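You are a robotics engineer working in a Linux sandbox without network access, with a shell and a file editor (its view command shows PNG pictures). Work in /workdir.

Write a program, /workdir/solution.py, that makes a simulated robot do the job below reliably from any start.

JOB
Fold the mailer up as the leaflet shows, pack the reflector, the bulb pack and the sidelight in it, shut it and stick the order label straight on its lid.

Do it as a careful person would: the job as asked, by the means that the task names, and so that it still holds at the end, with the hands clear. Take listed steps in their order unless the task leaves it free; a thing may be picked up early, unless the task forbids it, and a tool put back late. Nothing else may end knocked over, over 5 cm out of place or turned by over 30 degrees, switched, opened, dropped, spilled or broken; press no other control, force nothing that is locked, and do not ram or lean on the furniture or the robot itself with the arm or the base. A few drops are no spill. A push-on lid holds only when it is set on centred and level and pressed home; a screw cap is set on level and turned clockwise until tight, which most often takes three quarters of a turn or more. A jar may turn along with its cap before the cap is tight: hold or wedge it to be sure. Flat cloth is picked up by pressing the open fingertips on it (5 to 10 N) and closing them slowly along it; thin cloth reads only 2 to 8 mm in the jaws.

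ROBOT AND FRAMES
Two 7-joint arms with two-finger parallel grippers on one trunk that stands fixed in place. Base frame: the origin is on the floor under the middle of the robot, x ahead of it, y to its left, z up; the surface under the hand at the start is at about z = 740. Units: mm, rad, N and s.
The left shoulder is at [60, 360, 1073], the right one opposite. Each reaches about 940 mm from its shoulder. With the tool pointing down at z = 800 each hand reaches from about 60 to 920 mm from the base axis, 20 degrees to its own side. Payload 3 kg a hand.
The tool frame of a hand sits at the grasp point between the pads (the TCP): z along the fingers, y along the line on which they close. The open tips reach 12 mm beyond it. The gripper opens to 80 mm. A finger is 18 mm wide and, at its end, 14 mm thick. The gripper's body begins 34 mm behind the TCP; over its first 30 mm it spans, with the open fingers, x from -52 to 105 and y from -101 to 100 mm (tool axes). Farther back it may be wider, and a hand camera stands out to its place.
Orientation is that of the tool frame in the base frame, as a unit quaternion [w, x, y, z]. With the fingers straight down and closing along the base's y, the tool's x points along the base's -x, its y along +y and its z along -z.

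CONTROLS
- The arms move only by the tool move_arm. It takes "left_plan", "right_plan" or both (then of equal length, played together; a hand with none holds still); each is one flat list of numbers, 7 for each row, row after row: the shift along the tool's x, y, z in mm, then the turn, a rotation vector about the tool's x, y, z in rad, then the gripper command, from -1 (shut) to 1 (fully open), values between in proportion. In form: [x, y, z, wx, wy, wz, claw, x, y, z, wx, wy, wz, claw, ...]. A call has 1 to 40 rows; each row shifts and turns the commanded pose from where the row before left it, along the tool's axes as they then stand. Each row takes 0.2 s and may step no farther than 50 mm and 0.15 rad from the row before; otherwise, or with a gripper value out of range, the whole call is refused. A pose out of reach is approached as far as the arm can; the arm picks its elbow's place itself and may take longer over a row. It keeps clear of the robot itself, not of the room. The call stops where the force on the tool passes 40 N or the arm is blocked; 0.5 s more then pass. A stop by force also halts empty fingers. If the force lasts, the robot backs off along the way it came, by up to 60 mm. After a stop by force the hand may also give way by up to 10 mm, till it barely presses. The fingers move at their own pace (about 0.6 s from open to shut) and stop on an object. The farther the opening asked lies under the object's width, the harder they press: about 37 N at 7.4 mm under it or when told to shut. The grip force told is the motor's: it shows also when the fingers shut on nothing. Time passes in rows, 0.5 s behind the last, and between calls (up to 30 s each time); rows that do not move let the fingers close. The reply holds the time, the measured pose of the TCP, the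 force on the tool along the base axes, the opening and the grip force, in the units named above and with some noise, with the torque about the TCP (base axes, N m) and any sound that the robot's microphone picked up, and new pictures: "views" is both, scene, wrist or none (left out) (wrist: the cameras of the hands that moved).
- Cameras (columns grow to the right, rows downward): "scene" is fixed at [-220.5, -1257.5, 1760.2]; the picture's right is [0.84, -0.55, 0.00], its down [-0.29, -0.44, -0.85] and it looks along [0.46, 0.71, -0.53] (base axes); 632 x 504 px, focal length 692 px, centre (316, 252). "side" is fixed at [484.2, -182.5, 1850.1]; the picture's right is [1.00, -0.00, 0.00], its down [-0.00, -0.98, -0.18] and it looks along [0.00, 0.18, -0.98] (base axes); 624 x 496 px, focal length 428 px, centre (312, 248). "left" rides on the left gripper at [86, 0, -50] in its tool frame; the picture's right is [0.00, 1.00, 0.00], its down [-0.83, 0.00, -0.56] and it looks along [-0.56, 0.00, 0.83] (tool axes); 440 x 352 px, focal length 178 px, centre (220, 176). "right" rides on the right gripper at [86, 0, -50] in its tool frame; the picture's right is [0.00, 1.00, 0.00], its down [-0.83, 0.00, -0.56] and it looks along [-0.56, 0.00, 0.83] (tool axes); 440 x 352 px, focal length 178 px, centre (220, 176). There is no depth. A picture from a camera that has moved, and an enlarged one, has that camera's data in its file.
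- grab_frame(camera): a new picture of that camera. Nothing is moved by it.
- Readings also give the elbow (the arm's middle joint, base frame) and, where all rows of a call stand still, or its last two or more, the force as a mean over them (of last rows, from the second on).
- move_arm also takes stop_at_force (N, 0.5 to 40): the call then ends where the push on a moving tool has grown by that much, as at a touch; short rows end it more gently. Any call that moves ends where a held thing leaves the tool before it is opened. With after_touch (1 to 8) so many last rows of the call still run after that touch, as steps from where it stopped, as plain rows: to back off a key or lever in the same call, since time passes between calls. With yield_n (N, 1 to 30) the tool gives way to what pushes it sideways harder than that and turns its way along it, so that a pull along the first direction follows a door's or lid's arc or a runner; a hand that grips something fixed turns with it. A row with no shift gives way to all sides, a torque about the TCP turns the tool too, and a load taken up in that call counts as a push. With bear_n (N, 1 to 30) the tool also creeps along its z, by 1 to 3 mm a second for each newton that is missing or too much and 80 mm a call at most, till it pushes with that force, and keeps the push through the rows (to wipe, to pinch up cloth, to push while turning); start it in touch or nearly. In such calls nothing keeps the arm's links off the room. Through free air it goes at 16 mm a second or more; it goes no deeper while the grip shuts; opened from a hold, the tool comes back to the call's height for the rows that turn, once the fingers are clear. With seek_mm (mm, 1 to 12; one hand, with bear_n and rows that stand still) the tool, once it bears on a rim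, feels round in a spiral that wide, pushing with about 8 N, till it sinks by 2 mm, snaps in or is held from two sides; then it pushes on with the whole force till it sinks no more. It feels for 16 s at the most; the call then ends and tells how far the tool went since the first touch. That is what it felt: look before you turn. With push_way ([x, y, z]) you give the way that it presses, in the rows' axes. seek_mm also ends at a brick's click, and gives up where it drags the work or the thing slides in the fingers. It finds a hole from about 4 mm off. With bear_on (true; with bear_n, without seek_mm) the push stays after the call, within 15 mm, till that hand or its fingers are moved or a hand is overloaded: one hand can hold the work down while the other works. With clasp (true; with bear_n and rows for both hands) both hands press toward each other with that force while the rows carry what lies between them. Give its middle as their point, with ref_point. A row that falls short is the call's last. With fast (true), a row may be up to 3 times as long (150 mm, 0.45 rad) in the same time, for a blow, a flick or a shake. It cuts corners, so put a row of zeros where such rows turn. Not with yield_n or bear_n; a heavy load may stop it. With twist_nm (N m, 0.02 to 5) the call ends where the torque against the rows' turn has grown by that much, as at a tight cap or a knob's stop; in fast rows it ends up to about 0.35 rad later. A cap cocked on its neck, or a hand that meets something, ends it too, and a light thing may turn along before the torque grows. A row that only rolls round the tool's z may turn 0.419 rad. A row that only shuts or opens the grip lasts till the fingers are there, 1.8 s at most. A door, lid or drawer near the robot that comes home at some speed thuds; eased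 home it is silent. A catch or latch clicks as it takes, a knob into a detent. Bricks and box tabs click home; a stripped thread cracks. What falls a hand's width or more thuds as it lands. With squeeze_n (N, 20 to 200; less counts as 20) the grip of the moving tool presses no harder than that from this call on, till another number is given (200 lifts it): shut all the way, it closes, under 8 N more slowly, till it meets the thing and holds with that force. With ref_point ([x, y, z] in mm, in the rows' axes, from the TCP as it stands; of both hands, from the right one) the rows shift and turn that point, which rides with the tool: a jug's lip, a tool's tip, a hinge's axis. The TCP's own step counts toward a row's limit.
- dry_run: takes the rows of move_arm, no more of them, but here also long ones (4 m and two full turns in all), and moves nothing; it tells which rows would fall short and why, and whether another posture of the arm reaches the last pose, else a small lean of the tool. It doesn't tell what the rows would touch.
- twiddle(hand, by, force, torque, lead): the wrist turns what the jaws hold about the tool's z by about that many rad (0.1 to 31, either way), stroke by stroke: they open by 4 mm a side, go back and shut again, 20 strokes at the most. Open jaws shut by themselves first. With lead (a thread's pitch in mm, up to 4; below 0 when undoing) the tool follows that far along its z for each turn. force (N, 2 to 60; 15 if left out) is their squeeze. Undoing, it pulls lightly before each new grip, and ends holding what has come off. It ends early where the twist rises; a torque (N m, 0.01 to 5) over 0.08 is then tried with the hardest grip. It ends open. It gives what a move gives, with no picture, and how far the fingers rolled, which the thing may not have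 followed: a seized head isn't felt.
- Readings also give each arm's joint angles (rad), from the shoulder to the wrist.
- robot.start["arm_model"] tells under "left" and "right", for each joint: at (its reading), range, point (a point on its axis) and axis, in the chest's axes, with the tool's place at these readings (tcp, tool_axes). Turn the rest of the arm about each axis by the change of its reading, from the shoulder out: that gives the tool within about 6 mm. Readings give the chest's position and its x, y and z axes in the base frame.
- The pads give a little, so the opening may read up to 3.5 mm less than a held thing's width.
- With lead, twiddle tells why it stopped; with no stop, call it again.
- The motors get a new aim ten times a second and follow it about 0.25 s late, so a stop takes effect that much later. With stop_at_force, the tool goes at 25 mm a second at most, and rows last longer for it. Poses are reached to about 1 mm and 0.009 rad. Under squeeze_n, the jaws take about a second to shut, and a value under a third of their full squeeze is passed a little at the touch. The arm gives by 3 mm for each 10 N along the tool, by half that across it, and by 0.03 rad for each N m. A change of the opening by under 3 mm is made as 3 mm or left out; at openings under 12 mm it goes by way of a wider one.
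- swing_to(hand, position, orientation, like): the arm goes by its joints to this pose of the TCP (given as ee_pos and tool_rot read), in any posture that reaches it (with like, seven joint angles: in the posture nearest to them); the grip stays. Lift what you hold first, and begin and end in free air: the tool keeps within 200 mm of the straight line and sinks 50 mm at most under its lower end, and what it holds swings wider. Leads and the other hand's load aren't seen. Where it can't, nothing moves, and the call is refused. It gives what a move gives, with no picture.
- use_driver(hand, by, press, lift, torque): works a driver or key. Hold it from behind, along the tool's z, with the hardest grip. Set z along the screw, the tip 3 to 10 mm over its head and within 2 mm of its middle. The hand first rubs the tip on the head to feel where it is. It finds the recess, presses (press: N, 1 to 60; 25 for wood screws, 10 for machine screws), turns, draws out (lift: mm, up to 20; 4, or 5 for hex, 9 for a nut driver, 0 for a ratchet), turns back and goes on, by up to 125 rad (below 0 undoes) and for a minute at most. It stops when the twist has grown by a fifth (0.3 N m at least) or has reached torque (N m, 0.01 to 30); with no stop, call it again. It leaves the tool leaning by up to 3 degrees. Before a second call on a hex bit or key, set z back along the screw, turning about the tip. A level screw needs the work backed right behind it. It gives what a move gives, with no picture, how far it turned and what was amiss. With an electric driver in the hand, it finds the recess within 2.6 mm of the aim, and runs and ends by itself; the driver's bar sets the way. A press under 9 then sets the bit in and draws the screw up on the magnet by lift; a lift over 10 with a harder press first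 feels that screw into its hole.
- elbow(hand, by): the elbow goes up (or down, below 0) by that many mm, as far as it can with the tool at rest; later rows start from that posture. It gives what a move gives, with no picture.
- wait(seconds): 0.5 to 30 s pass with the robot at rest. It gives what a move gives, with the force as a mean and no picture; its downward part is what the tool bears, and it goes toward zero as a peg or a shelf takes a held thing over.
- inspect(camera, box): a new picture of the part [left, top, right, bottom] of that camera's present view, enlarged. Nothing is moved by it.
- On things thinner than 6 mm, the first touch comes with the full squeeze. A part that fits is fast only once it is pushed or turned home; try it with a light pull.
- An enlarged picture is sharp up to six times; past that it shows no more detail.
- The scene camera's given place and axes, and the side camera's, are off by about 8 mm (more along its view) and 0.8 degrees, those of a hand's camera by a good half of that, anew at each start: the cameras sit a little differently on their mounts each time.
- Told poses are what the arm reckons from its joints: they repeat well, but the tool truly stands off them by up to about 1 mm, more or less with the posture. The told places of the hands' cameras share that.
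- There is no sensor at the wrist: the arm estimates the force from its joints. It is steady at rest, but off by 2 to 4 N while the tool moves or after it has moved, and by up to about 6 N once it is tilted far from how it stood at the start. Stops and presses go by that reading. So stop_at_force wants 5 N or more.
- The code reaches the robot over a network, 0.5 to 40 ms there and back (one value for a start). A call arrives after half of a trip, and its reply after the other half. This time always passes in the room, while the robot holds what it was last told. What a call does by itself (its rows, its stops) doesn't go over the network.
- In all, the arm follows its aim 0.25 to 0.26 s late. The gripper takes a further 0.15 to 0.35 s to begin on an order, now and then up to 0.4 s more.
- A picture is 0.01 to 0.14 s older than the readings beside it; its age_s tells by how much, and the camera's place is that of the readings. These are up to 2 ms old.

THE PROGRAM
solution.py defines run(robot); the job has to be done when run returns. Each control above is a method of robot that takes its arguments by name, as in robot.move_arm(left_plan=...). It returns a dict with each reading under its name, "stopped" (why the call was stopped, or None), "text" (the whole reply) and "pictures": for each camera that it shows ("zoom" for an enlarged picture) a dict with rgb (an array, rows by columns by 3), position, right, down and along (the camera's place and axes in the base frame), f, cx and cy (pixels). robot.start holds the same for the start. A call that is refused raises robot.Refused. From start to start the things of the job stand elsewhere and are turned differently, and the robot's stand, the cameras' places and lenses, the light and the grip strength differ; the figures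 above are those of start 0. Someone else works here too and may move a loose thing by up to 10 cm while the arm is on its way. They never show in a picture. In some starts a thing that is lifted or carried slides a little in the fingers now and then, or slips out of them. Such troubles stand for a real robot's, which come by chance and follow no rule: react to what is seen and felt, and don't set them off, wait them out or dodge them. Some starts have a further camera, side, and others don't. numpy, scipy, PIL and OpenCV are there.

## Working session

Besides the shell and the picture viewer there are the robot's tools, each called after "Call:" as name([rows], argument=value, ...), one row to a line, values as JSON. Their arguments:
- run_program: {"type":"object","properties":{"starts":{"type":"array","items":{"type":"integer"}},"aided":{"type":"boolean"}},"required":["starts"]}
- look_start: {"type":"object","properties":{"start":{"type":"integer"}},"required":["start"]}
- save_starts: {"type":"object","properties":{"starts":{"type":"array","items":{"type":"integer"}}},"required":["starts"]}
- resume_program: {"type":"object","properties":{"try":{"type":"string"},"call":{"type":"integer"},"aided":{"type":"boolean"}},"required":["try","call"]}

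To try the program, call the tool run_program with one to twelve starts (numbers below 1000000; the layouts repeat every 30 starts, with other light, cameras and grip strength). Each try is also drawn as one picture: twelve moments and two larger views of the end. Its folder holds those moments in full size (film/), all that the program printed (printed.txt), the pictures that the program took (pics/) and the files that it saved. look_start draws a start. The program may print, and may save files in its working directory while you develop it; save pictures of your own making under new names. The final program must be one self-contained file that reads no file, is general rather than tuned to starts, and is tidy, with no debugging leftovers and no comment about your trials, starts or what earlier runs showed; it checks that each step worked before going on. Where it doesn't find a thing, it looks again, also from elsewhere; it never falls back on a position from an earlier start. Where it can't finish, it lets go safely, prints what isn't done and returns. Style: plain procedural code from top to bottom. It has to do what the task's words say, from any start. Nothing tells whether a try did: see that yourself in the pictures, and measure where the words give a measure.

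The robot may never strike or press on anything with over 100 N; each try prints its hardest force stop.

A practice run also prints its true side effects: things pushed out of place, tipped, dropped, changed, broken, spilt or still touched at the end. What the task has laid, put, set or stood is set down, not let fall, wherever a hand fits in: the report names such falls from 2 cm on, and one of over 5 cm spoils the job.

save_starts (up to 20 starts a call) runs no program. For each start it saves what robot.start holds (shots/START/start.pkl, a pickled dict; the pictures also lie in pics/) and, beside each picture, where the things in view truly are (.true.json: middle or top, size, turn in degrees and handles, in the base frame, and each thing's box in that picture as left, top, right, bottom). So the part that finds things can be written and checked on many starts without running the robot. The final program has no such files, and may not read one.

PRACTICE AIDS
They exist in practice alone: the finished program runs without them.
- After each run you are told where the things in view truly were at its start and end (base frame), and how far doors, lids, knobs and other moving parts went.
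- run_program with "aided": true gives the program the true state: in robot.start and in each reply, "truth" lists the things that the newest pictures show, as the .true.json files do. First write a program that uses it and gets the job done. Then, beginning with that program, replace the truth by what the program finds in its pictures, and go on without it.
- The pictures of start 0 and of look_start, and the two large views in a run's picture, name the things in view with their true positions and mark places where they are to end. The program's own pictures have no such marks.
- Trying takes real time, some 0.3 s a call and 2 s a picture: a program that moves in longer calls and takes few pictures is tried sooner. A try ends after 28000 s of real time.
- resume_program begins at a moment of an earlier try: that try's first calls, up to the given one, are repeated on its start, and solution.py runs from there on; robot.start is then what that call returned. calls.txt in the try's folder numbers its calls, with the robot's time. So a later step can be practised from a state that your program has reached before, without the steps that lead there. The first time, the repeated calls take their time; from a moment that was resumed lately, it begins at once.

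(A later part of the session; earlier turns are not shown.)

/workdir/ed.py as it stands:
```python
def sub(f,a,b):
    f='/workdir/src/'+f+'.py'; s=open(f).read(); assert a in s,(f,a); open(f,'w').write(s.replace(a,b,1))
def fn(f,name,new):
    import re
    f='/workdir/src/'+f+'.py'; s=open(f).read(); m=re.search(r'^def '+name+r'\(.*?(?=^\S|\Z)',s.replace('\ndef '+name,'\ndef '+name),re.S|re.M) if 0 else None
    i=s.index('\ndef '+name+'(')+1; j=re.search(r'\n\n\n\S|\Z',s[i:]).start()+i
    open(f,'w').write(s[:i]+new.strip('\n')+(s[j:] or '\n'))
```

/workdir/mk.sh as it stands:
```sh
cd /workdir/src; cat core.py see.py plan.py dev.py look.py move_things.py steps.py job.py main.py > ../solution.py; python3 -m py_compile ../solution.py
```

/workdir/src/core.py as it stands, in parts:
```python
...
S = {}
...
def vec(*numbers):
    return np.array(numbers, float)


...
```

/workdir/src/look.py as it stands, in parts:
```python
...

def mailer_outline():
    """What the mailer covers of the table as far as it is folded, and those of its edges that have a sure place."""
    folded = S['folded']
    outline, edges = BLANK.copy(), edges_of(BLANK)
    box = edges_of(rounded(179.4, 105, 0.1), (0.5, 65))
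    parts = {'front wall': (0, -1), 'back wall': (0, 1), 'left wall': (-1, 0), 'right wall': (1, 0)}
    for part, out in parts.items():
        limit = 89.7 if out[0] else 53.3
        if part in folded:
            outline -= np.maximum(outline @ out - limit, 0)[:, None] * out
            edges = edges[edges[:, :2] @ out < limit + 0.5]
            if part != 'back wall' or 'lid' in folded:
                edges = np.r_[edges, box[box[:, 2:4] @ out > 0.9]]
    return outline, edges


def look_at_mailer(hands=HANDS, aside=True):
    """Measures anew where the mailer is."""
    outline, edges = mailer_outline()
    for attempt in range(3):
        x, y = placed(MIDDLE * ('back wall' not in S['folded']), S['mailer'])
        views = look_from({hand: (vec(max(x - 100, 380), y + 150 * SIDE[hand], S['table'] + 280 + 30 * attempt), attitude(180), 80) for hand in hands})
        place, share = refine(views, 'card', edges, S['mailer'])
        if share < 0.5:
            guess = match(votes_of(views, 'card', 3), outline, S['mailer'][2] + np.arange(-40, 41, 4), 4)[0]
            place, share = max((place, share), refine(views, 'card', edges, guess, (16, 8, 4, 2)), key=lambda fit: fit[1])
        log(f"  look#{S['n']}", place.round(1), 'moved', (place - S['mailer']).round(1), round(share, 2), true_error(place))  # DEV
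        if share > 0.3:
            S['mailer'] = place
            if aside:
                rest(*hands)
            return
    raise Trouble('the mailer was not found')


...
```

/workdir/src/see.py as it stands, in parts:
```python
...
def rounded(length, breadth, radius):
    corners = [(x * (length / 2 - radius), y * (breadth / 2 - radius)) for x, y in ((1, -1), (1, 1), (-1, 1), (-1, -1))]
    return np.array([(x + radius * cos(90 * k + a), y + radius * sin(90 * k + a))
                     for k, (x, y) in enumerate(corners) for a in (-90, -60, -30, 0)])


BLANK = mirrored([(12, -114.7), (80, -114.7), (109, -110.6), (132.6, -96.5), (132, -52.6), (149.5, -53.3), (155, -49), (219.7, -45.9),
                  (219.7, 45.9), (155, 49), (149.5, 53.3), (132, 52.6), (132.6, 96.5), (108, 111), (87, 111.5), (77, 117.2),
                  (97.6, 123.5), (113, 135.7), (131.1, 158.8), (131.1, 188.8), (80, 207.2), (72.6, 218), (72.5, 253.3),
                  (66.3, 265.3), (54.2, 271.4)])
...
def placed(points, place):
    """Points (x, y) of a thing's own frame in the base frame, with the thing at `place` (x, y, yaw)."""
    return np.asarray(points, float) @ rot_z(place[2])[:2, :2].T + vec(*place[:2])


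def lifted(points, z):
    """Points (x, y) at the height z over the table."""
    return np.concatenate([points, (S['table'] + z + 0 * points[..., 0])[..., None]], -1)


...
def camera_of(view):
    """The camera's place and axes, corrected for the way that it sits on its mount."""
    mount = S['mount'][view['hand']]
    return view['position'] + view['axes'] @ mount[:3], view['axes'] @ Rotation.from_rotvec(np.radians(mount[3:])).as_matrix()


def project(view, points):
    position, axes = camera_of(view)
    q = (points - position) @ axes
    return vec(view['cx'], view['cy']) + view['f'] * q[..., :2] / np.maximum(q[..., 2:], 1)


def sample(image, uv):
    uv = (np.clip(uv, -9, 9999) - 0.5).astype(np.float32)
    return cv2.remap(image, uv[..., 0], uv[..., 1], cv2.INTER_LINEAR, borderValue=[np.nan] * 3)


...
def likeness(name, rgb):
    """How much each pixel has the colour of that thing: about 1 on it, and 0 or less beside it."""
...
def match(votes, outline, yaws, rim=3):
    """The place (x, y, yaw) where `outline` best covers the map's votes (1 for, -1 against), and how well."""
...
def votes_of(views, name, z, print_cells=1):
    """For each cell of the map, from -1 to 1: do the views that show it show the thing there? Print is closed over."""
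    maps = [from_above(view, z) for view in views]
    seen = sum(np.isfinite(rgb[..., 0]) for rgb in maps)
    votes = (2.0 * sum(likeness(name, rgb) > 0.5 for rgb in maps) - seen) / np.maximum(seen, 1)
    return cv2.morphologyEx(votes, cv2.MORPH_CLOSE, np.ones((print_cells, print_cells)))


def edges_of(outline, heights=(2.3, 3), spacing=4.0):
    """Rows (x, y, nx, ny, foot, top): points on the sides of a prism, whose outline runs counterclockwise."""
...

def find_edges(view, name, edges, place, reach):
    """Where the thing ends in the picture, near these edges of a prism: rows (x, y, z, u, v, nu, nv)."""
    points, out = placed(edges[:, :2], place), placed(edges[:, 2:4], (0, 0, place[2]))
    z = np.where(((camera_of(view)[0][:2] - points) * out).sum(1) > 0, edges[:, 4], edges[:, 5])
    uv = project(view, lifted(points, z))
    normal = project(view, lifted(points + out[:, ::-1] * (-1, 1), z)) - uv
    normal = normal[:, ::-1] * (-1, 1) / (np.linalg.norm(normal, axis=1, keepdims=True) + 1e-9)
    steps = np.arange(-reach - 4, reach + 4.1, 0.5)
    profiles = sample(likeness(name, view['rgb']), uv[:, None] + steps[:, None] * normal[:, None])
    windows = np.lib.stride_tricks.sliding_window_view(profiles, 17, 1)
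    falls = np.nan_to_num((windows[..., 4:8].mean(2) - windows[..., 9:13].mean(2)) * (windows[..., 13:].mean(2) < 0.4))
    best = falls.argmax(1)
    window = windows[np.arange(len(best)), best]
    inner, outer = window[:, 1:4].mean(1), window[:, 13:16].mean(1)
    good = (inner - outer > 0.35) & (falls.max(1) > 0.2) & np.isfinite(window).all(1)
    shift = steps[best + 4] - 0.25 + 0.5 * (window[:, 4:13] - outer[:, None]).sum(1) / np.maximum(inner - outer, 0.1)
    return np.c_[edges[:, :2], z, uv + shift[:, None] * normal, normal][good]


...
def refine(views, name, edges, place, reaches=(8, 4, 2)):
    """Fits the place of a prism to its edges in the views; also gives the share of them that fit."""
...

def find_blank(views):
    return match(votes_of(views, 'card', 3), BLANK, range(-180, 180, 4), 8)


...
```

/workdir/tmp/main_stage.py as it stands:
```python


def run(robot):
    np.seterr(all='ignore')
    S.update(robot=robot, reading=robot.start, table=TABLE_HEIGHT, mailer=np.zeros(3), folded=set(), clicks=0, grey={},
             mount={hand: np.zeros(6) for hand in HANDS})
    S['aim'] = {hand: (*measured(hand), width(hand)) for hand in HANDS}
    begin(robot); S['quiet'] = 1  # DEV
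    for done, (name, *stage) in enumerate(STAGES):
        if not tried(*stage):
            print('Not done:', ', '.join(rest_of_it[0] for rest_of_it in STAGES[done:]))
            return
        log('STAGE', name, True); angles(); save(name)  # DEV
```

Call:
resume_program(try="080_start2", call=190, aided=true)

```text
start 2: the program ran to its end; ended at 714 s after 151 calls; force stops 0; side effects: none; picture: runs/083_start2/film.png
truly, at the start (base frame, mm): mailer middle [535.0, -46.0, 741.0], turned 162.0 degrees; reflector middle [494.0, 191.0, 748.0], turned 9.0 degrees; mailer inside top [534.0, -50.0, 743.0], turned 162.0 degrees; bulb pack middle [643.0, 165.0, 748.0], turned 16.0 degrees; sidelight middle [467.0, 394.0, 748.0], turned -1.0 degrees; order label middle [614.0, -418.0, 816.0], turned -87.0 degrees; mailer left lid wing middle [579.0, -233.0, 741.0], turned to 0.0 degrees (shut 90.0, open 0.0); mailer lid middle [484.0, -203.0, 741.0], turned to -0.0 degrees (shut 90.0, open 0.0); mailer tuck flap middle [460.0, -276.0, 741.0], turned to -0.0 degrees (shut 90.0, open 0.0); mailer left back ear middle [612.0, -157.0, 741.0], turned to 0.0 degrees (shut 90.0, open 0.0); label feeder middle [668.0, -416.0, 777.0], turned -87.0 degrees; mailer back wall middle [509.0, -125.0, 741.0], turned to -0.0 degrees (shut 90.0, open 0.0); mailer right lid wing middle [389.0, -172.0, 741.0], turned to 0.0 degrees (shut 90.0, open 0.0); mailer left outer wall middle [649.0, -83.0, 741.0], turned to -0.0 degrees (shut 90.0, open 0.0); mailer left wall top middle [682.0, -94.0, 741.0], turned to -0.0 degrees (shut 90.0, open 0.0); mailer left inner wall middle [714.0, -104.0, 741.0], turned to -0.0 degrees (shut 90.0, open 0.0)
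truly, at the end (base frame, mm): mailer middle [497.0, 30.0, 741.0], turned -86.0 degrees; reflector middle [678.0, 300.0, 748.0], turned 0.0 degrees; mailer inside top [501.0, 30.0, 743.0], turned -86.0 degrees; bulb pack middle [782.0, 270.0, 748.0], turned 0.0 degrees; sidelight middle [468.0, 435.0, 748.0], turned -2.0 degrees; order label middle [614.0, -418.0, 816.0], turned -87.0 degrees; mailer left lid wing middle [539.0, 133.0, 854.0], turned to -0.2 degrees (shut 90.0, open 0.0); mailer right lid wing middle [552.0, -67.0, 854.0], turned to 0.0 degrees (shut 90.0, open 0.0); label feeder middle [668.0, -416.0, 777.0], turned -87.0 degrees; mailer left wall top middle [491.0, 115.0, 805.0], turned to 89.6 degrees (shut 90.0, open 0.0); mailer right wall top middle [503.0, -56.0, 805.0], turned to 89.1 degrees (shut 90.0, open 0.0); mailer tuck flap middle [531.0, 32.0, 930.0], turned to 21.9 degrees (shut 90.0, open 0.0); mailer left outer wall middle [491.0, 118.0, 773.0], turned to 89.6 degrees (shut 90.0, open 0.0); mailer right outer wall middle [503.0, -59.0, 773.0], turned to 89.6 degrees (shut 90.0, open 0.0); mailer left inner wall middle [492.0, 111.0, 774.0], turned to 89.7 degrees (shut 90.0, open 0.0); mailer right inner wall middle [502.0, -52.0, 774.0], turned to 90.3 degrees (shut 90.0, open 0.0)
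truly, parts that move: mailer left lid wing turns from 90 (shut) to 0 (open) degrees: 0 at the start, -0.2 to 0.1 on the way, -0.2 at the end; mailer lid turns from 90 (shut) to 0 (open) degrees: -0 at the start, -0 to 6.9 on the way, 1.3 at the end; mailer tuck flap turns from 90 (shut) to 0 (open) degrees: -0 at the start, -0 to 26.1 on the way, 21.9 at the end; mailer left back ear turns from 90 (shut) to 0 (open) degrees: 0 at the start, 0 to 94.7 on the way, 89.5 at the end; mailer back wall turns from 90 (shut) to 0 (open) degrees: -0 at the start, -0 to 91.2 on the way, 91.2 at the end; mailer right lid wing turns from 90 (shut) to 0 (open) degrees: 0 at the start, 0 to 0 on the way, 0 at the end; mailer left outer wall turns from 90 (shut) to 0 (open) degrees: -0 at the start, -0 to 90.5 on the way, 89.6 at the end; mailer left wall top turns from 90 (shut) to 0 (open) degrees: -0 at the start, -0.2 to 97.7 on the way, 89.6 at the end
side_wall: test abort
side_wall: test abort
side_wall: the front wall is not in the fingers
```

```bash
cd /workdir && grep -v "drift\|lab#\|unwind" runs/083_start2/log.txt | sed -n '/TROUBLE/,$p' | cut -c1-150
```

```text
TROUBLE side_wall test abort
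FAILED side_wall ('left',)
   #213  (486, 30, -92, 0) bw=91 fw=86 lbe=89 lfe=90 liw=63 low=89 lwt=98 l=2 tf=25
  look#224 [480.4  18.  -89.6] moved [-10.9 -11.6  -0.7] 0.63 ('err', array([2. , 1.4]), np.float64(0.4))
  bare (195, 210) (-30, 0, 30) (3,) -1 1.0
   #230  (480, 19, -90, 0) fw=88 lbe=95 lfe=90 liw=51 low=90 lwt=69 rbe=81 rfe=92
#232 t516 r p 29 185 240 e -0.7 -0.2 0.1 F -1 -4 -3 w0 
   #234  (465, 13, -99, 0) bw=88 fw=85 lbe=89 lfe=88 liw=48 low=82 lwt=72 l=2 tf=26
#237 t530 l p -79 -8 30 e 0.4 0.1 -1.0 F 1 2 5 w24 
#238 t533 l p -88 -7 29 e 1.2 0.7 -1.1 F -2 -0 7 w11 
#239 t534 l p -86 -7 29 e 1.4 0.4 -0.7 F 3 0 5 w9 
   tab#243 shut [90.0, 68.3, 111.7] X 81.9 z 3.2 tip 85.6 27.5 w9.0 [ 2. -1.  2.] T0.11 g32 clicks 0 box 0
#244 t539 l p -88 -6 29 e -0.1 -0.1 -2.2 F 0 -1 5 w13  heard: click
   tab#246 pried [90.4, 81.7, 98.7] X 81.9 z 1.6 tip 88.1 29.3 w13.0 [ 0. -1.  5.] T-0.82 g32 clicks 1 box -1
#248 t542 l p -85 -6 22 e 0.5 -0.6 -4.7 F 0 -1 14 w15 
   tab#250 home [89.8, 89.9, 89.4] X 80.6 z 0.7 tip 85.4 21.8 w15.0 [ 0. -1. 14.] T0.01 g0 clicks 1 box 0
  look#257 [483.8  18.  -94.5] moved [ 3.4  0.  -5. ] 0.97 ('err', array([-0.1,  1.8]), np.float64(-0.5))
  bare (115, 150) (-30, 0, 30) (3,) -1 1.0
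STAGE the left side wall True
   #260  (482, 18, -94, 0) lfe=89 low=90 lwt=90 rbe=81 tf=22
SAVE the left side wall n=260 {'folded': {'front wall', 'back wall', 'left wall'}, 'mailer': [483.79, 18.0, -94.52]}
  bare (195, 210) (-30, 0, 30) (3,) 1 0.0
   #265  (485, 19, -94, 7) bw=91 fw=89 lbe=90 lfe=89 liw=89 low=90 lwt=90
#267 t575 l p -56 -52 45 e 0.8 -0.9 -2.3 F -1 1 7 w3 
   #268  (486, 18, -94, 2) bw=91 fw=89 lbe=89 lfe=89 liw=89 low=90 lwt=90 riw=8 row=17 rwt=9
#269 t581 r p 76 -5 74 e -1.2 -0.3 -0.0 F 4 -3 -2 w49 
   #270  (486, 19, -94, 2) fw=89 lfe=89 liw=89 low=90 lwt=90 rbe=90 rfe=92 riw=11 row=90 rwt=38
TROUBLE side_wall test abort
FAILED side_wall ('right',)
   #272  (483, 22, -94, 0) fw=89 lfe=89 liw=89 lwt=90 rbe=90 rfe=92 riw=9 row=90 rwt=36
  look#282 [484.6  12.1 -97.2] moved [ 0.8 -5.9 -2.7] 0.26 ('err', array([50.2,  0.8]), np.float64(0.8))
  look#285 [505.8 158.1 -99.3] moved [ 22.  140.1  -4.8] 0.34 ('err', array([-97.4,  -0. ]), np.float64(-1.3))
TROUBLE side_wall the front wall is not in the fingers
FAILED side_wall ('right',)
   #289  (490, 62, -98, 0) bw=89 fw=89 lbe=89 lfe=89 liw=89 low=90 lwt=90 tf=22
  look#297 [491.1  62.  -98. ] moved [-14.6 -96.1   1.4] 0.53 ('err', array([-0.2,  1.1]), np.float64(0.0))
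  look#305 [493.7  29.8 -89.6] moved [3.7 0.6 0.4] 0.52 ('err', array([-0.8,  1.7]), np.float64(0.4))
  bare (195, 210) (-30, 0, 30) (3,) 1 1.0
   #311  (495, 30, -89, 0) fw=88 lfe=89 liw=90 low=90 lwt=90 rbe=90 rfe=90 riw=10 row=90 rwt=98
   #315  (494, 30, -88, 0) bw=90 fw=88 l=7 rbe=90 rfe=90 riw=10 row=90 rwt=99 tf=22
   tab#324 shut [90.1, 68.4, 111.6] X 81.9 z 3.2 tip 86.3 28.4 w9.0 [-0. -0. -2.] T0.17 g32 clicks 1 box 1
#325 t693 r p 88 -6 30 e 0.5 -0.7 -3.2 F 1 -1 3 w13  heard: click
   tab#327 pried [90.4, 83.7, 96.8] X 82.0 z 1.4 tip 87.8 30.3 w13.2 [ 1. -1.  3.] T0.96 g32 clicks 2 box 1
#329 t696 r p 85 -5 22 e 0.0 -1.2 -5.2 F -1 -2 10 w16 
   tab#331 home [90.1, 89.1, 90.3] X 80.7 z 0.8 tip 84.9 22.3 w15.5 [-1. -2. 10.] T-0.05 g0 clicks 2 box 1
  look#338 [499.2  30.3 -86.1] moved [5.5 0.5 3.5] 0.98 ('err', array([-0.1,  2.2]), np.float64(-0.1))
  bare (115, 150) (-30, 0, 30) (3,) 1 1.0
STAGE the right side wall True
   #341  (497, 30, -86, 0) lbe=90 low=90 lwt=90 rfe=90 row=90 rwt=89 tf=22
SAVE the right side wall n=341 {'folded': {'front wall', 'back wall', 'right wall', 'left wall'}, 'mailer': [499.17, 30.25, -86.14]}
```

```bash
cd /workdir && python3 - <<'E'
from ed import *
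fn('look', 'mailer_outline', '''
def mailer_edges():
    """Those edges of the mailer that have a sure place, as far as it is folded."""
    edges, box = edges_of(BLANK), edges_of(rounded(179.4, 105, 0.1), (0.5, 65))
    for part, out in {'front wall': (0, -1), 'back wall': (0, 1), 'left wall': (-1, 0), 'right wall': (1, 0)}.items():
        if part in S['folded']:
            edges = edges[edges[:, :2] @ out < (90.2 if out[0] else 53.8)]
            if part != 'back wall' or 'lid' in S['folded']:
                edges = np.r_[edges, box[box[:, 2:4] @ out > 0.9]]
    return edges
''')
sub('look', "    outline, edges = mailer_outline()\n", "    edges = mailer_edges()\n")
sub('look', """        if share < 0.5:
            guess = match(votes_of(views, 'card', 3), outline, S['mailer'][2] + np.arange(-40, 41, 4), 4)[0]
            place, share = max((place, share), refine(views, 'card', edges, guess, (16, 8, 4, 2)), key=lambda fit: fit[1])
""", """        if share < 0.6:
            fits = [refine(views, 'card', edges, guess) for guess in search_card(views, edges[::2], S['mailer'])]
            place, share = max([(place, share)] + fits, key=lambda fit: fit[1])
""")
sub('look', "        if share > 0.3:\n", "        if share > 0.42:\n")
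sub('see', "def find_edges(view, name, edges, place, reach):", '''def outline_height(view, edges, points, out):
    """A side that faces the camera ends at its foot, any other at its top."""
    return np.where(((camera_of(view)[0][:2] - points) * out).sum(-1) > 0, edges[:, 4], edges[:, 5])


def find_edges(view, name, edges, place, reach):''')
sub('see', "    z = np.where(((camera_of(view)[0][:2] - points) * out).sum(1) > 0, edges[:, 4], edges[:, 5])\n", "    z = outline_height(view, edges, points, out)\n")
sub('see', "def find_blank(views):", '''def search_card(views, edges, place):
    """For each of some turns, the place near `place` where the most edges have card on their inner side alone."""
    shifts = np.mgrid[-128:129:8.0, -128:129:8.0].reshape(2, -1).T
    guesses = []
    for yaw in place[2] + np.arange(-42, 43, 6):
        points, out = placed(edges[:, :2], (*place[:2], yaw)) + shifts[:, None], placed(edges[:, 2:4], (0, 0, yaw))
        scores = 0
        for view in views:
            z = outline_height(view, edges, points, out)
            inner, outer = (likeness('card', sample(view['rgb'], project(view, lifted(points + way * out, z)))) for way in (-8, 8))
            scores += ((inner > 0.4) & (outer < 0.4)).sum(1)
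        guesses.append(vec(*(place[:2] + shifts[scores.argmax()]), yaw))
    return guesses


def find_blank(views):''')
E
cp tmp/main_stage.py src/main.py; sh mk.sh; sed -n '/^def look_at_mailer/,/^def is_bare/p' src/look.py
```

```text
def look_at_mailer(hands=HANDS, aside=True):
    """Measures anew where the mailer is."""
    edges = mailer_edges()
    for attempt in range(3):
        x, y = placed(MIDDLE * ('back wall' not in S['folded']), S['mailer'])
        views = look_from({hand: (vec(max(x - 100, 380), y + 150 * SIDE[hand], S['table'] + 280 + 30 * attempt), attitude(180), 80) for hand in hands})
        place, share = refine(views, 'card', edges, S['mailer'])
        if share < 0.6:
            fits = [refine(views, 'card', edges, guess) for guess in search_card(views, edges[::2], S['mailer'])]
            place, share = max([(place, share)] + fits, key=lambda fit: fit[1])
        log(f"  look#{S['n']}", place.round(1), 'moved', (place - S['mailer']).round(1), round(share, 2), true_error(place))  # DEV
        if share > 0.42:
            S['mailer'] = place
            if aside:
                rest(*hands)
            return
    raise Trouble('the mailer was not found')


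def is_bare(xs, ys, zs, side=1):
```

Call:
run_program(starts=[12,13,15,16,17,18,19], aided=true)

```text
start 12: the program ran to its end; ended at 280 s after 166 calls; force stops 12, the hardest at 61 N; side effects: none; picture: runs/084_start12/film.png
truly, at the start (base frame, mm): mailer middle [507.0, 13.0, 741.0], turned 124.0 degrees; reflector middle [366.0, 320.0, 748.0], turned -39.0 degrees; mailer inside top [504.0, 10.0, 743.0], turned 124.0 degrees; bulb pack middle [612.0, 308.0, 748.0], turned 22.0 degrees; sidelight middle [506.0, 276.0, 748.0], turned 109.0 degrees; order label middle [361.0, -458.0, 816.0], turned -97.0 degrees; mailer left outer wall middle [575.0, -86.0, 741.0], turned to -0.0 degrees (shut 90.0, open 0.0); mailer left wall top middle [595.0, -115.0, 741.0], turned to -0.0 degrees (shut 90.0, open 0.0); mailer left inner wall middle [614.0, -143.0, 741.0], turned to -0.0 degrees (shut 90.0, open 0.0); mailer left back ear middle [501.0, -122.0, 741.0], turned to 0.0 degrees (shut 90.0, open 0.0); mailer left front ear middle [635.0, -30.0, 741.0], turned to -0.0 degrees (shut 90.0, open 0.0); mailer back wall middle [438.0, -34.0, 741.0], turned to -0.0 degrees (shut 90.0, open 0.0); mailer left lid wing middle [428.0, -163.0, 741.0], turned to 0.0 degrees (shut 90.0, open 0.0); mailer front wall middle [575.0, 59.0, 741.0], turned to 0.0 degrees (shut 90.0, open 0.0); mailer right front ear middle [514.0, 148.0, 741.0], turned to -0.0 degrees (shut 90.0, open 0.0); mailer right inner wall middle [401.0, 169.0, 741.0], turned to -0.0 degrees (shut 90.0, open 0.0)
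truly, at the end (base frame, mm): mailer middle [411.0, -329.0, 742.0], turned -16.0 degrees; reflector middle [366.0, 320.0, 748.0], turned -39.0 degrees; mailer inside top [412.0, -325.0, 743.0], turned -16.0 degrees; bulb pack middle [612.0, 308.0, 748.0], turned 22.0 degrees; sidelight middle [541.0, 390.0, 748.0], turned 179.0 degrees; order label middle [361.0, -458.0, 816.0], turned -97.0 degrees; mailer tuck flap middle [476.0, -98.0, 754.0], turned to 24.5 degrees (shut 90.0, open 0.0); mailer left lid wing middle [359.0, -143.0, 742.0], turned to 0.7 degrees (shut 90.0, open 0.0); mailer lid middle [456.0, -170.0, 742.0], turned to 0.2 degrees (shut 90.0, open 0.0); mailer left back ear middle [330.0, -221.0, 742.0], turned to -0.1 degrees (shut 90.0, open 0.0); mailer right lid wing middle [552.0, -197.0, 742.0], turned to 0.1 degrees (shut 90.0, open 0.0); mailer back wall middle [433.0, -248.0, 742.0], turned to 0.0 degrees (shut 90.0, open 0.0); mailer right back ear middle [537.0, -279.0, 742.0], turned to 0.6 degrees (shut 90.0, open 0.0); mailer left outer wall middle [295.0, -296.0, 742.0], turned to -0.3 degrees (shut 90.0, open 0.0); mailer left wall top middle [262.0, -287.0, 741.0], turned to -1.2 degrees (shut 90.0, open 0.0); mailer left inner wall middle [229.0, -277.0, 740.0], turned to -1.2 degrees (shut 90.0, open 0.0)
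truly, parts that move: mailer left outer wall turns from 90 (shut) to 0 (open) degrees: -0 at the start, -7.4 to -0 on the way, -0.3 at the end; mailer left wall top turns from 90 (shut) to 0 (open) degrees: -0 at the start, -12.5 to -0 on the way, -1.2 at the end; mailer left inner wall turns from 90 (shut) to 0 (open) degrees: -0 at the start, -13 to -0 on the way, -1.2 at the end; mailer left back ear turns from 90 (shut) to 0 (open) degrees: 0 at the start, -1.5 to 1.4 on the way, -0.1 at the end; mailer left front ear turns from 90 (shut) to 0 (open) degrees: -0 at the start, -25.3 to -0 on the way, -8.2 at the end; mailer back wall turns from 90 (shut) to 0 (open) degrees: -0 at the start, -0.4 to 1.8 on the way, 0 at the end; mailer left lid wing turns from 90 (shut) to 0 (open) degrees: 0 at the start, 0 to 0.7 on the way, 0.7 at the end; mailer front wall turns from 90 (shut) to 0 (open) degrees: 0 at the start, 0 to 145.6 on the way, 84.6 at the end
back_wall: the mailer was not found
look_at_mailer: the mailer was not found
back_wall: a pose is out of reach
withdraw: a pose is out of reach
get_clear: the arm met something
look_at_mailer: a pose is out of reach
back_wall: a pose is out of reach
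withdraw: the arm met something
get_clear: the arm met something
look_at_mailer: the arm met something
Not done: the back wall, the right ears, the left ears, the left side wall, the right side wall, packing the reflector, packing the bulb pack, packing the sidelight, the left wing, the right wing, shutting the lid, the label

start 13: the program ran to its end; ended at 868 s after 464 calls; force stops 1, the hardest at 40 N; side effects: none; picture: runs/084_start13/film.png
truly, at the start (base frame, mm): mailer middle [638.0, -58.0, 741.0], turned -180.0 degrees; reflector middle [595.0, 225.0, 748.0], turned 28.0 degrees; mailer inside top [638.0, -62.0, 743.0], turned -180.0 degrees; bulb pack middle [730.0, 257.0, 748.0], turned -164.0 degrees; sidelight middle [542.0, 378.0, 748.0], turned 48.0 degrees; order label middle [521.0, -472.0, 816.0], turned -78.0 degrees; mailer lid middle [638.0, -222.0, 741.0], turned to -0.0 degrees (shut 90.0, open 0.0); mailer right lid wing middle [538.0, -222.0, 741.0], turned to 0.0 degrees (shut 90.0, open 0.0); mailer tuck flap middle [638.0, -300.0, 741.0], turned to -0.0 degrees (shut 90.0, open 0.0); mailer back wall middle [638.0, -141.0, 741.0], turned to -0.0 degrees (shut 90.0, open 0.0); mailer right back ear middle [531.0, -140.0, 741.0], turned to 0.0 degrees (shut 90.0, open 0.0); mailer left lid wing middle [738.0, -222.0, 741.0], turned to 0.0 degrees (shut 90.0, open 0.0); mailer right front ear middle [531.0, 23.0, 741.0], turned to -0.0 degrees (shut 90.0, open 0.0); mailer left back ear middle [746.0, -139.0, 741.0], turned to 0.0 degrees (shut 90.0, open 0.0); mailer right outer wall middle [518.0, -58.0, 741.0], turned to -0.0 degrees (shut 90.0, open 0.0); label feeder middle [574.0, -461.0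, 777.0], turned -78.0 degrees
truly, at the end (base frame, mm): order label middle [523.0, -15.0, 804.0], turned -88.0 degrees; label feeder middle [574.0, -461.0, 777.0], turned -78.0 degrees; mailer right wall top middle [523.0, -79.0, 804.0], turned to 92.2 degrees (shut 90.0, open 0.0); mailer left wall top middle [520.0, 92.0, 804.0], turned to 94.4 degrees (shut 90.0, open 0.0); mailer right outer wall middle [524.0, -82.0, 773.0], turned to 89.6 degrees (shut 90.0, open 0.0); mailer left outer wall middle [520.0, 95.0, 773.0], turned to 89.6 degrees (shut 90.0, open 0.0); mailer right lid wing middle [525.0, -71.0, 779.0], turned to 89.1 degrees (shut 90.0, open 0.0); mailer right inner wall middle [523.0, -75.0, 774.0], turned to 87.2 degrees (shut 90.0, open 0.0); mailer left lid wing middle [522.0, 83.0, 779.0], turned to 92.1 degrees (shut 90.0, open 0.0); mailer left inner wall middle [520.0, 88.0, 773.0], turned to 84.9 degrees (shut 90.0, open 0.0); mailer lid middle [522.0, 6.0, 802.0], turned to 91.5 degrees (shut 90.0, open 0.0); mailer front wall middle [470.0, 5.0, 773.0], turned to 89.4 degrees (shut 90.0, open 0.0); mailer back wall middle [573.0, 7.0, 773.0], turned to 91.0 degrees (shut 90.0, open 0.0)
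truly, parts that move: mailer lid turns from 90 (shut) to 0 (open) degrees: -0 at the start, -0 to 91.5 on the way, 91.5 at the end; mailer right lid wing turns from 90 (shut) to 0 (open) degrees: 0 at the start, -0.8 to 149.7 on the way, 89.1 at the end; mailer tuck flap turns from 90 (shut) to 0 (open) degrees: -0 at the start, -0.2 to 113.6 on the way, 88.1 at the end; mailer back wall turns from 90 (shut) to 0 (open) degrees: -0 at the start, -0 to 138.9 on the way, 91 at the end; mailer right back ear turns from 90 (shut) to 0 (open) degrees: 0 at the start, -6.3 to 140.6 on the way, 89.4 at the end; mailer left lid wing turns from 90 (shut) to 0 (open) degrees: 0 at the start, 0 to 157.6 on the way, 92.1 at the end; mailer right front ear turns from 90 (shut) to 0 (open) degrees: -0 at the start, -20.9 to 153.7 on the way, 89.4 at the end; mailer left back ear turns from 90 (shut) to 0 (open) degrees: 0 at the start, -6.3 to 138.4 on the way, 89.5 at the end
move_both: the arm met something

start 15: the program ran to its end; ended at 840 s after 450 calls; force stops 0; side effects: none; picture: runs/084_start15/film.png
truly, at the start (base frame, mm): mailer middle [417.0, -90.0, 741.0], turned -76.0 degrees; reflector middle [481.0, 256.0, 748.0], turned -106.0 degrees; mailer inside top [421.0, -89.0, 743.0], turned -76.0 degrees; bulb pack middle [635.0, 122.0, 748.0], turned -137.0 degrees; sidelight middle [616.0, 266.0, 748.0], turned 54.0 degrees; order label middle [388.0, -410.0, 816.0], turned -114.0 degrees; mailer right inner wall middle [462.0, -273.0, 741.0], turned to -0.0 degrees (shut 90.0, open 0.0); label feeder middle [437.0, -432.0, 777.0], turned -114.0 degrees; mailer right back ear middle [522.0, -175.0, 741.0], turned to 0.0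 degrees (shut 90.0, open 0.0); mailer right lid wing middle [600.0, -148.0, 741.0], turned to 0.0 degrees (shut 90.0, open 0.0); mailer right wall top middle [454.0, -240.0, 741.0], turned to -0.0 degrees (shut 90.0, open 0.0); mailer right outer wall middle [446.0, -206.0, 741.0], turned to -0.0 degrees (shut 90.0, open 0.0); mailer left lid wing middle [552.0, 47.0, 741.0], turned to 0.0 degrees (shut 90.0, open 0.0); leaflet middle [846.0, -160.0, 873.0], turned -83.0 degrees; mailer left back ear middle [470.0, 34.0, 741.0], turned to 0.0 degrees (shut 90.0, open 0.0); mailer right front ear middle [363.0, -214.0, 741.0], turned to -0.0 degrees (shut 90.0, open 0.0)
truly, at the end (base frame, mm): order label middle [499.0, 20.0, 804.0], turned -88.0 degrees; label feeder middle [437.0, -432.0, 777.0], turned -114.0 degrees; mailer right wall top middle [499.0, -44.0, 804.0], turned to 92.5 degrees (shut 90.0, open 0.0); mailer left wall top middle [498.0, 126.0, 804.0], turned to 94.8 degrees (shut 90.0, open 0.0); mailer right outer wall middle [499.0, -47.0, 773.0], turned to 89.6 degrees (shut 90.0, open 0.0); mailer left outer wall middle [498.0, 130.0, 773.0], turned to 89.6 degrees (shut 90.0, open 0.0); mailer right lid wing middle [500.0, -36.0, 779.0], turned to 89.0 degrees (shut 90.0, open 0.0); mailer right inner wall middle [499.0, -40.0, 774.0], turned to 86.8 degrees (shut 90.0, open 0.0); mailer left lid wing middle [500.0, 118.0, 779.0], turned to 91.7 degrees (shut 90.0, open 0.0); mailer left inner wall middle [498.0, 123.0, 773.0], turned to 84.5 degrees (shut 90.0, open 0.0); mailer lid middle [499.0, 41.0, 802.0], turned to 91.5 degrees (shut 90.0, open 0.0); leaflet middle [846.0, -160.0, 873.0], turned -83.0 degrees; mailer front wall middle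 [447.0, 41.0, 773.0], turned to 89.3 degrees (shut 90.0, open 0.0); mailer back wall middle [550.0, 41.0, 773.0], turned to 91.1 degrees (shut 90.0, open 0.0)
truly, parts that move: mailer right inner wall turns from 90 (shut) to 0 (open) degrees: -0 at the start, -0 to 112 on the way, 86.8 at the end; mailer right back ear turns from 90 (shut) to 0 (open) degrees: 0 at the start, 0 to 136.7 on the way, 89.5 at the end; mailer right lid wing turns from 90 (shut) to 0 (open) degrees: 0 at the start, 0 to 149.1 on the way, 89 at the end; mailer right wall top turns from 90 (shut) to 0 (open) degrees: -0 at the start, -0 to 98.3 on the way, 92.5 at the end; mailer right outer wall turns from 90 (shut) to 0 (open) degrees: -0 at the start, -0 to 90.4 on the way, 89.6 at the end; mailer left lid wing turns from 90 (shut) to 0 (open) degrees: 0 at the start, -0.2 to 156.4 on the way, 91.7 at the end; mailer left back ear turns from 90 (shut) to 0 (open) degrees: 0 at the start, 0 to 137.4 on the way, 89.5 at the end; mailer right front ear turns from 90 (shut) to 0 (open) degrees: -0 at the start, -18.1 to 156.2 on the way, 89.4 at the end

start 16: the program ran to its end; ended at 840 s after 456 calls; force stops 4, the hardest at 40 N; side effects: none; picture: runs/084_start16/film.png
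truly, at the start (base frame, mm): mailer middle [399.0, -116.0, 741.0], turned -97.0 degrees; reflector middle [551.0, 97.0, 748.0], turned -25.0 degrees; mailer inside top [403.0, -117.0, 743.0], turned -97.0 degrees; bulb pack middle [509.0, 237.0, 748.0], turned 145.0 degrees; sidelight middle [395.0, 198.0, 748.0], turned 157.0 degrees; order label middle [369.0, -465.0, 816.0], turned -117.0 degrees; mailer right lid wing middle [550.0, -236.0, 741.0], turned to 0.0 degrees (shut 90.0, open 0.0); mailer right back ear middle [467.0, -233.0, 741.0], turned to 0.0 degrees (shut 90.0, open 0.0); mailer lid middle [562.0, -136.0, 741.0], turned to -0.0 degrees (shut 90.0, open 0.0); mailer tuck flap middle [639.0, -146.0, 741.0], turned to -0.0 degrees (shut 90.0, open 0.0); mailer back wall middle [481.0, -126.0, 741.0], turned to -0.0 degrees (shut 90.0, open 0.0); mailer left inner wall middle [422.0, 71.0, 741.0], turned to -0.0 degrees (shut 90.0, open 0.0); mailer right outer wall middle [384.0, -235.0, 741.0], turned to -0.0 degrees (shut 90.0, open 0.0); mailer right wall top middle [380.0, -270.0, 741.0], turned to -0.0 degrees (shut 90.0, open 0.0); mailer right inner wall middle [376.0, -304.0, 741.0], turned to -0.0 degrees (shut 90.0, open 0.0); mailer left wall top middle [418.0, 37.0, 741.0], turned to -0.0 degrees (shut 90.0, open 0.0)
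truly, at the end (base frame, mm): mailer middle [496.0, 6.0, 741.0], turned -90.0 degrees; order label middle [497.0, -16.0, 804.0], turned -89.0 degrees; label feeder middle [417.0, -489.0, 777.0], turned -117.0 degrees; mailer right wall top middle [495.0, -79.0, 804.0], turned to 92.9 degrees (shut 90.0, open 0.0); mailer left wall top middle [496.0, 91.0, 805.0], turned to 86.6 degrees (shut 90.0, open 0.0); mailer right outer wall middle [495.0, -83.0, 773.0], turned to 89.6 degrees (shut 90.0, open 0.0); mailer left outer wall middle [496.0, 94.0, 773.0], turned to 89.6 degrees (shut 90.0, open 0.0); mailer right inner wall middle [495.0, -76.0, 774.0], turned to 86.4 degrees (shut 90.0, open 0.0); mailer left inner wall middle [496.0, 87.0, 774.0], turned to 92.7 degrees (shut 90.0, open 0.0); mailer right lid wing middle [497.0, -70.0, 779.0], turned to 94.2 degrees (shut 90.0, open 0.0); mailer left lid wing middle [498.0, 82.0, 779.0], turned to 91.5 degrees (shut 90.0, open 0.0); mailer lid middle [496.0, 6.0, 802.0], turned to 91.5 degrees (shut 90.0, open 0.0); mailer front wall middle [444.0, 6.0, 773.0], turned to 89.3 degrees (shut 90.0, open 0.0); mailer tuck flap middle [447.0, 6.0, 772.0], turned to 88.1 degrees (shut 90.0, open 0.0); mailer back wall middle [547.0, 6.0, 773.0], turned to 91.1 degrees (shut 90.0, open 0.0)
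truly, parts that move: mailer right lid wing turns from 90 (shut) to 0 (open) degrees: 0 at the start, -0.7 to 158.4 on the way, 94.2 at the end; mailer right back ear turns from 90 (shut) to 0 (open) degrees: 0 at the start, -7.4 to 136.9 on the way, 89.5 at the end; mailer lid turns from 90 (shut) to 0 (open) degrees: -0 at the start, -1.2 to 91.5 on the way, 91.5 at the end; mailer tuck flap turns from 90 (shut) to 0 (open) degrees: -0 at the start, -0.1 to 117 on the way, 88.1 at the end; mailer back wall turns from 90 (shut) to 0 (open) degrees: -0 at the start, -0 to 139.8 on the way, 91.1 at the end; mailer left inner wall turns from 90 (shut) to 0 (open) degrees: -0 at the start, -0 to 114.2 on the way, 92.7 at the end; mailer right outer wall turns from 90 (shut) to 0 (open) degrees: -0 at the start, -0 to 90.4 on the way, 89.6 at the end; mailer right wall top turns from 90 (shut) to 0 (open) degrees: -0 at the start, -0 to 98.2 on the way, 92.9 at the end
move_both: the arm met something

start 17: the program ran to its end; ended at 836 s after 453 calls; force stops 1, the hardest at 40 N; side effects: none; picture: runs/084_start17/film.png
truly, at the start (base frame, mm): mailer middle [355.0, 33.0, 741.0], turned -78.0 degrees; reflector middle [494.0, 385.0, 748.0], turned -25.0 degrees; mailer inside top [359.0, 34.0, 743.0], turned -78.0 degrees; bulb pack middle [648.0, 320.0, 748.0], turned 54.0 degrees; sidelight middle [544.0, 220.0, 748.0], turned -54.0 degrees; order label middle [474.0, -350.0, 816.0], turned -71.0 degrees; leaflet middle [832.0, 0.0, 873.0], turned -103.0 degrees; mailer right lid wing middle [537.0, -31.0, 741.0], turned to 0.0 degrees (shut 90.0, open 0.0); label feeder middle [525.0, -332.0, 777.0], turned -71.0 degrees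; mailer right back ear middle [457.0, -55.0, 741.0], turned to 0.0 degrees (shut 90.0, open 0.0); mailer tuck flap middle [592.0, 83.0, 741.0], turned to -0.0 degrees (shut 90.0, open 0.0); mailer left lid wing middle [495.0, 165.0, 741.0], turned to 0.0 degrees (shut 90.0, open 0.0); mailer lid middle [516.0, 67.0, 741.0], turned to -0.0 degrees (shut 90.0, open 0.0); mailer left back ear middle [412.0, 155.0, 741.0], turned to 0.0 degrees (shut 90.0, open 0.0); mailer right inner wall middle [394.0, -152.0, 741.0], turned to -0.0 degrees (shut 90.0, open 0.0); mailer left inner wall middle [315.0, 217.0, 741.0], turned to -0.0 degrees (shut 90.0, open 0.0)
truly, at the end (base frame, mm): order label middle [505.0, 112.0, 804.0], turned -89.0 degrees; label feeder middle [525.0, -332.0, 777.0], turned -71.0 degrees; mailer left wall top middle [502.0, 218.0, 804.0], turned to 94.8 degrees (shut 90.0, open 0.0); mailer right wall top middle [505.0, 48.0, 805.0], turned to 88.7 degrees (shut 90.0, open 0.0); mailer left outer wall middle [502.0, 222.0, 773.0], turned to 89.6 degrees (shut 90.0, open 0.0); mailer right outer wall middle [505.0, 45.0, 773.0], turned to 89.6 degrees (shut 90.0, open 0.0); mailer right lid wing middle [507.0, 56.0, 779.0], turned to 89.0 degrees (shut 90.0, open 0.0); mailer left lid wing middle [504.0, 209.0, 779.0], turned to 92.8 degrees (shut 90.0, open 0.0); mailer left inner wall middle [502.0, 215.0, 773.0], turned to 84.6 degrees (shut 90.0, open 0.0); mailer right inner wall middle [505.0, 52.0, 774.0], turned to 90.6 degrees (shut 90.0, open 0.0); mailer lid middle [504.0, 133.0, 802.0], turned to 91.5 degrees (shut 90.0, open 0.0); mailer front wall middle [452.0, 132.0, 773.0], turned to 89.4 degrees (shut 90.0, open 0.0); mailer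 back wall middle [555.0, 134.0, 773.0], turned to 91.0 degrees (shut 90.0, open 0.0); leaflet middle [832.0, 0.0, 873.0], turned -103.0 degrees
truly, parts that move: mailer right lid wing turns from 90 (shut) to 0 (open) degrees: 0 at the start, 0 to 148 on the way, 89 at the end; mailer right back ear turns from 90 (shut) to 0 (open) degrees: 0 at the start, -6.7 to 138.2 on the way, 89.4 at the end; mailer tuck flap turns from 90 (shut) to 0 (open) degrees: -0 at the start, -0 to 115.4 on the way, 88.1 at the end; mailer left lid wing turns from 90 (shut) to 0 (open) degrees: 0 at the start, 0 to 156.8 on the way, 92.8 at the end; mailer lid turns from 90 (shut) to 0 (open) degrees: -0 at the start, -0.2 to 91.5 on the way, 91.5 at the end; mailer left back ear turns from 90 (shut) to 0 (open) degrees: 0 at the start, -6.7 to 139.7 on the way, 89.5 at the end; mailer right inner wall turns from 90 (shut) to 0 (open) degrees: -0 at the start, -0 to 118.5 on the way, 90.6 at the end; mailer left inner wall turns from 90 (shut) to 0 (open) degrees: -0 at the start, -0 to 119.4 on the way, 84.6 at the end

start 18: the program ran to its end; ended at 504 s after 240 calls; force stops 2, the hardest at 40 N; side effects: none; picture: runs/084_start18/film.png
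truly, at the start (base frame, mm): mailer middle [429.0, -202.0, 741.0], turned -112.0 degrees; reflector middle [427.0, 118.0, 748.0], turned -20.0 degrees; mailer inside top [433.0, -204.0, 743.0], turned -112.0 degrees; bulb pack middle [483.0, 233.0, 748.0], turned -99.0 degrees; sidelight middle [592.0, 110.0, 748.0], turned -41.0 degrees; order label middle [542.0, -474.0, 816.0], turned -70.0 degrees; mailer right back ear middle [465.0, -332.0, 741.0], turned to 0.0 degrees (shut 90.0, open 0.0); mailer right outer wall middle [384.0, -314.0, 741.0], turned to -0.0 degrees (shut 90.0, open 0.0); mailer right wall top middle [372.0, -346.0, 741.0], turned to -0.0 degrees (shut 90.0, open 0.0); mailer right lid wing middle [544.0, -356.0, 741.0], turned to 0.0 degrees (shut 90.0, open 0.0); mailer back wall middle [506.0, -233.0, 741.0], turned to -0.0 degrees (shut 90.0, open 0.0); mailer right inner wall middle [359.0, -378.0, 741.0], turned to -0.0 degrees (shut 90.0, open 0.0); mailer lid middle [582.0, -264.0, 741.0], turned to -0.0 degrees (shut 90.0, open 0.0); label feeder middle [592.0, -455.0, 777.0], turned -70.0 degrees; mailer right front ear middle [313.0, -272.0, 741.0], turned to -0.0 degrees (shut 90.0, open 0.0); mailer front wall middle [352.0, -172.0, 741.0], turned to 0.0 degrees (shut 90.0, open 0.0)
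truly, at the end (base frame, mm): mailer middle [451.0, -159.0, 742.0], turned -35.0 degrees; reflector middle [552.0, 391.0, 748.0], turned 0.0 degrees; mailer inside top [453.0, -156.0, 743.0], turned -35.0 degrees; bulb pack middle [581.0, 286.0, 748.0], turned 0.0 degrees; sidelight middle [701.0, 285.0, 748.0], turned -1.0 degrees; order label middle [542.0, -474.0, 816.0], turned -70.0 degrees; label feeder middle [592.0, -455.0, 777.0], turned -70.0 degrees; mailer tuck flap middle [583.0, 29.0, 789.0], turned to 29.5 degrees (shut 90.0, open 0.0); mailer left lid wing middle [463.0, 31.0, 755.0], turned to -1.4 degrees (shut 90.0, open 0.0); mailer right front ear middle [505.0, -269.0, 771.0], turned to -11.2 degrees (shut 90.0, open 0.0); mailer lid middle [545.0, -26.0, 755.0], turned to 16.1 degrees (shut 90.0, open 0.0); mailer left back ear middle [410.0, -31.0, 742.0], turned to 0.6 degrees (shut 90.0, open 0.0); mailer right inner wall middle [605.0, -268.0, 742.0], turned to 0.0 degrees (shut 90.0, open 0.0); mailer right wall top middle [578.0, -248.0, 742.0], turned to -0.2 degrees (shut 90.0, open 0.0); mailer back wall middle [499.0, -91.0, 742.0], turned to -0.1 degrees (shut 90.0, open 0.0); mailer front wall middle [420.0, -204.0, 773.0], turned to 84.4 degrees (shut 90.0, open 0.0)
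truly, parts that move: mailer right back ear turns from 90 (shut) to 0 (open) degrees: 0 at the start, 0 to 1 on the way, 0.7 at the end; mailer right outer wall turns from 90 (shut) to 0 (open) degrees: -0 at the start, -0 to 0.5 on the way, 0.2 at the end; mailer right wall top turns from 90 (shut) to 0 (open) degrees: -0 at the start, -0.2 to 0.1 on the way, -0.2 at the end; mailer right lid wing turns from 90 (shut) to 0 (open) degrees: 0 at the start, 0 to 0.1 on the way, 0.1 at the end; mailer back wall turns from 90 (shut) to 0 (open) degrees: -0 at the start, -5 to 1.9 on the way, -0.1 at the end; mailer right inner wall turns from 90 (shut) to 0 (open) degrees: -0 at the start, -0 to 0.1 on the way, 0 at the end; mailer lid turns from 90 (shut) to 0 (open) degrees: -0 at the start, -0.3 to 38.4 on the way, 16.1 at the end; mailer right front ear turns from 90 (shut) to 0 (open) degrees: -0 at the start, -25.6 to -0 on the way, -11.2 at the end
Not done: the back wall, the right ears, the left ears, the left side wall, the right side wall, packing the reflector, packing the bulb pack, packing the sidelight, the left wing, the right wing, shutting the lid, the label

start 19: the program ran to its end; ended at 242 s after 142 calls; force stops 0; side effects: none; picture: runs/084_start19/film.png
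truly, at the start (base frame, mm): mailer middle [407.0, -74.0, 741.0], turned -70.0 degrees; reflector middle [372.0, 265.0, 748.0], turned -122.0 degrees; mailer inside top [411.0, -73.0, 743.0], turned -70.0 degrees; bulb pack middle [559.0, 163.0, 748.0], turned 118.0 degrees; sidelight middle [461.0, 371.0, 748.0], turned 71.0 degrees; order label middle [567.0, -335.0, 816.0], turned -122.0 degrees; mailer right back ear middle [520.0, -147.0, 741.0], turned to 0.0 degrees (shut 90.0, open 0.0); mailer right outer wall middle [448.0, -187.0, 741.0], turned to -0.0 degrees (shut 90.0, open 0.0); mailer right wall top middle [460.0, -220.0, 741.0], turned to -0.0 degrees (shut 90.0, open 0.0); mailer right inner wall middle [471.0, -252.0, 741.0], turned to -0.0 degrees (shut 90.0, open 0.0); mailer right lid wing middle [596.0, -112.0, 741.0], turned to 0.0 degrees (shut 90.0, open 0.0); mailer back wall middle [485.0, -46.0, 741.0], turned to -0.0 degrees (shut 90.0, open 0.0); mailer right front ear middle [367.0, -203.0, 741.0], turned to -0.0 degrees (shut 90.0, open 0.0); label feeder middle [613.0, -363.0, 777.0], turned -122.0 degrees; mailer lid middle [562.0, -18.0, 741.0], turned to -0.0 degrees (shut 90.0, open 0.0); mailer front wall middle [329.0, -102.0, 741.0], turned to 0.0 degrees (shut 90.0, open 0.0)
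truly, at the end (base frame, mm): mailer middle [497.0, 21.0, 742.0], turned -1.0 degrees; reflector middle [475.0, 525.0, 748.0], turned -180.0 degrees; mailer inside top [497.0, 25.0, 743.0], turned -1.0 degrees; bulb pack middle [626.0, 390.0, 748.0], turned 180.0 degrees; sidelight middle [385.0, 450.0, 748.0], turned 179.0 degrees; order label middle [567.0, -335.0, 816.0], turned -122.0 degrees; mailer tuck flap middle [503.0, 261.0, 753.0], turned to 23.5 degrees (shut 90.0, open 0.0); mailer left lid wing middle [401.0, 188.0, 742.0], turned to 0.1 degrees (shut 90.0, open 0.0); mailer lid middle [501.0, 186.0, 741.0], turned to 0.0 degrees (shut 90.0, open 0.0); label feeder middle [613.0, -363.0, 777.0], turned -122.0 degrees; mailer left back ear middle [391.0, 106.0, 742.0], turned to 0.2 degrees (shut 90.0, open 0.0); mailer back wall middle [499.0, 105.0, 742.0], turned to -0.0 degrees (shut 90.0, open 0.0); mailer right lid wing middle [601.0, 183.0, 742.0], turned to 0.0 degrees (shut 90.0, open 0.0); mailer front wall middle [496.0, -33.0, 773.0], turned to 84.4 degrees (shut 90.0, open 0.0); mailer left front ear middle [388.0, -33.0, 771.0], turned to -6.9 degrees (shut 90.0, open 0.0); mailer left outer wall middle [377.0, 24.0, 742.0], turned to 0.0 degrees (shut 90.0, open 0.0)
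truly, parts that move: mailer right back ear turns from 90 (shut) to 0 (open) degrees: 0 at the start, 0 to 0.1 on the way, 0.1 at the end; mailer right outer wall turns from 90 (shut) to 0 (open) degrees: -0 at the start, -0 to 0.1 on the way, 0 at the end; mailer right wall top turns from 90 (shut) to 0 (open) degrees: -0 at the start, -0 to -0 on the way, -0 at the end; mailer right inner wall turns from 90 (shut) to 0 (open) degrees: -0 at the start, -0 to -0 on the way, 0 at the end; mailer right lid wing turns from 90 (shut) to 0 (open) degrees: 0 at the start, 0 to 0 on the way, 0 at the end; mailer back wall turns from 90 (shut) to 0 (open) degrees: -0 at the start, -0 to 0.1 on the way, -0 at the end; mailer right front ear turns from 90 (shut) to 0 (open) degrees: -0 at the start, -18.8 to 0.9 on the way, -6.9 at the end; mailer lid turns from 90 (shut) to 0 (open) degrees: -0 at the start, -0 to 0.2 on the way, 0 at the end
back_wall: a pose is out of reach
get_clear: a pose is out of reach
look_at_mailer: a pose is out of reach
back_wall: a pose is out of reach
get_clear: a pose is out of reach
look_at_mailer: a pose is out of reach
back_wall: a pose is out of reach
get_clear: a pose is out of reach
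look_at_mailer: a pose is out of reach
Not done: the back wall, the right ears, the left ears, the left side wall, the right side wall, packing the reflector, packing the bulb pack, packing the sidelight, the left wing, the right wing, shutting the lid, the label
```

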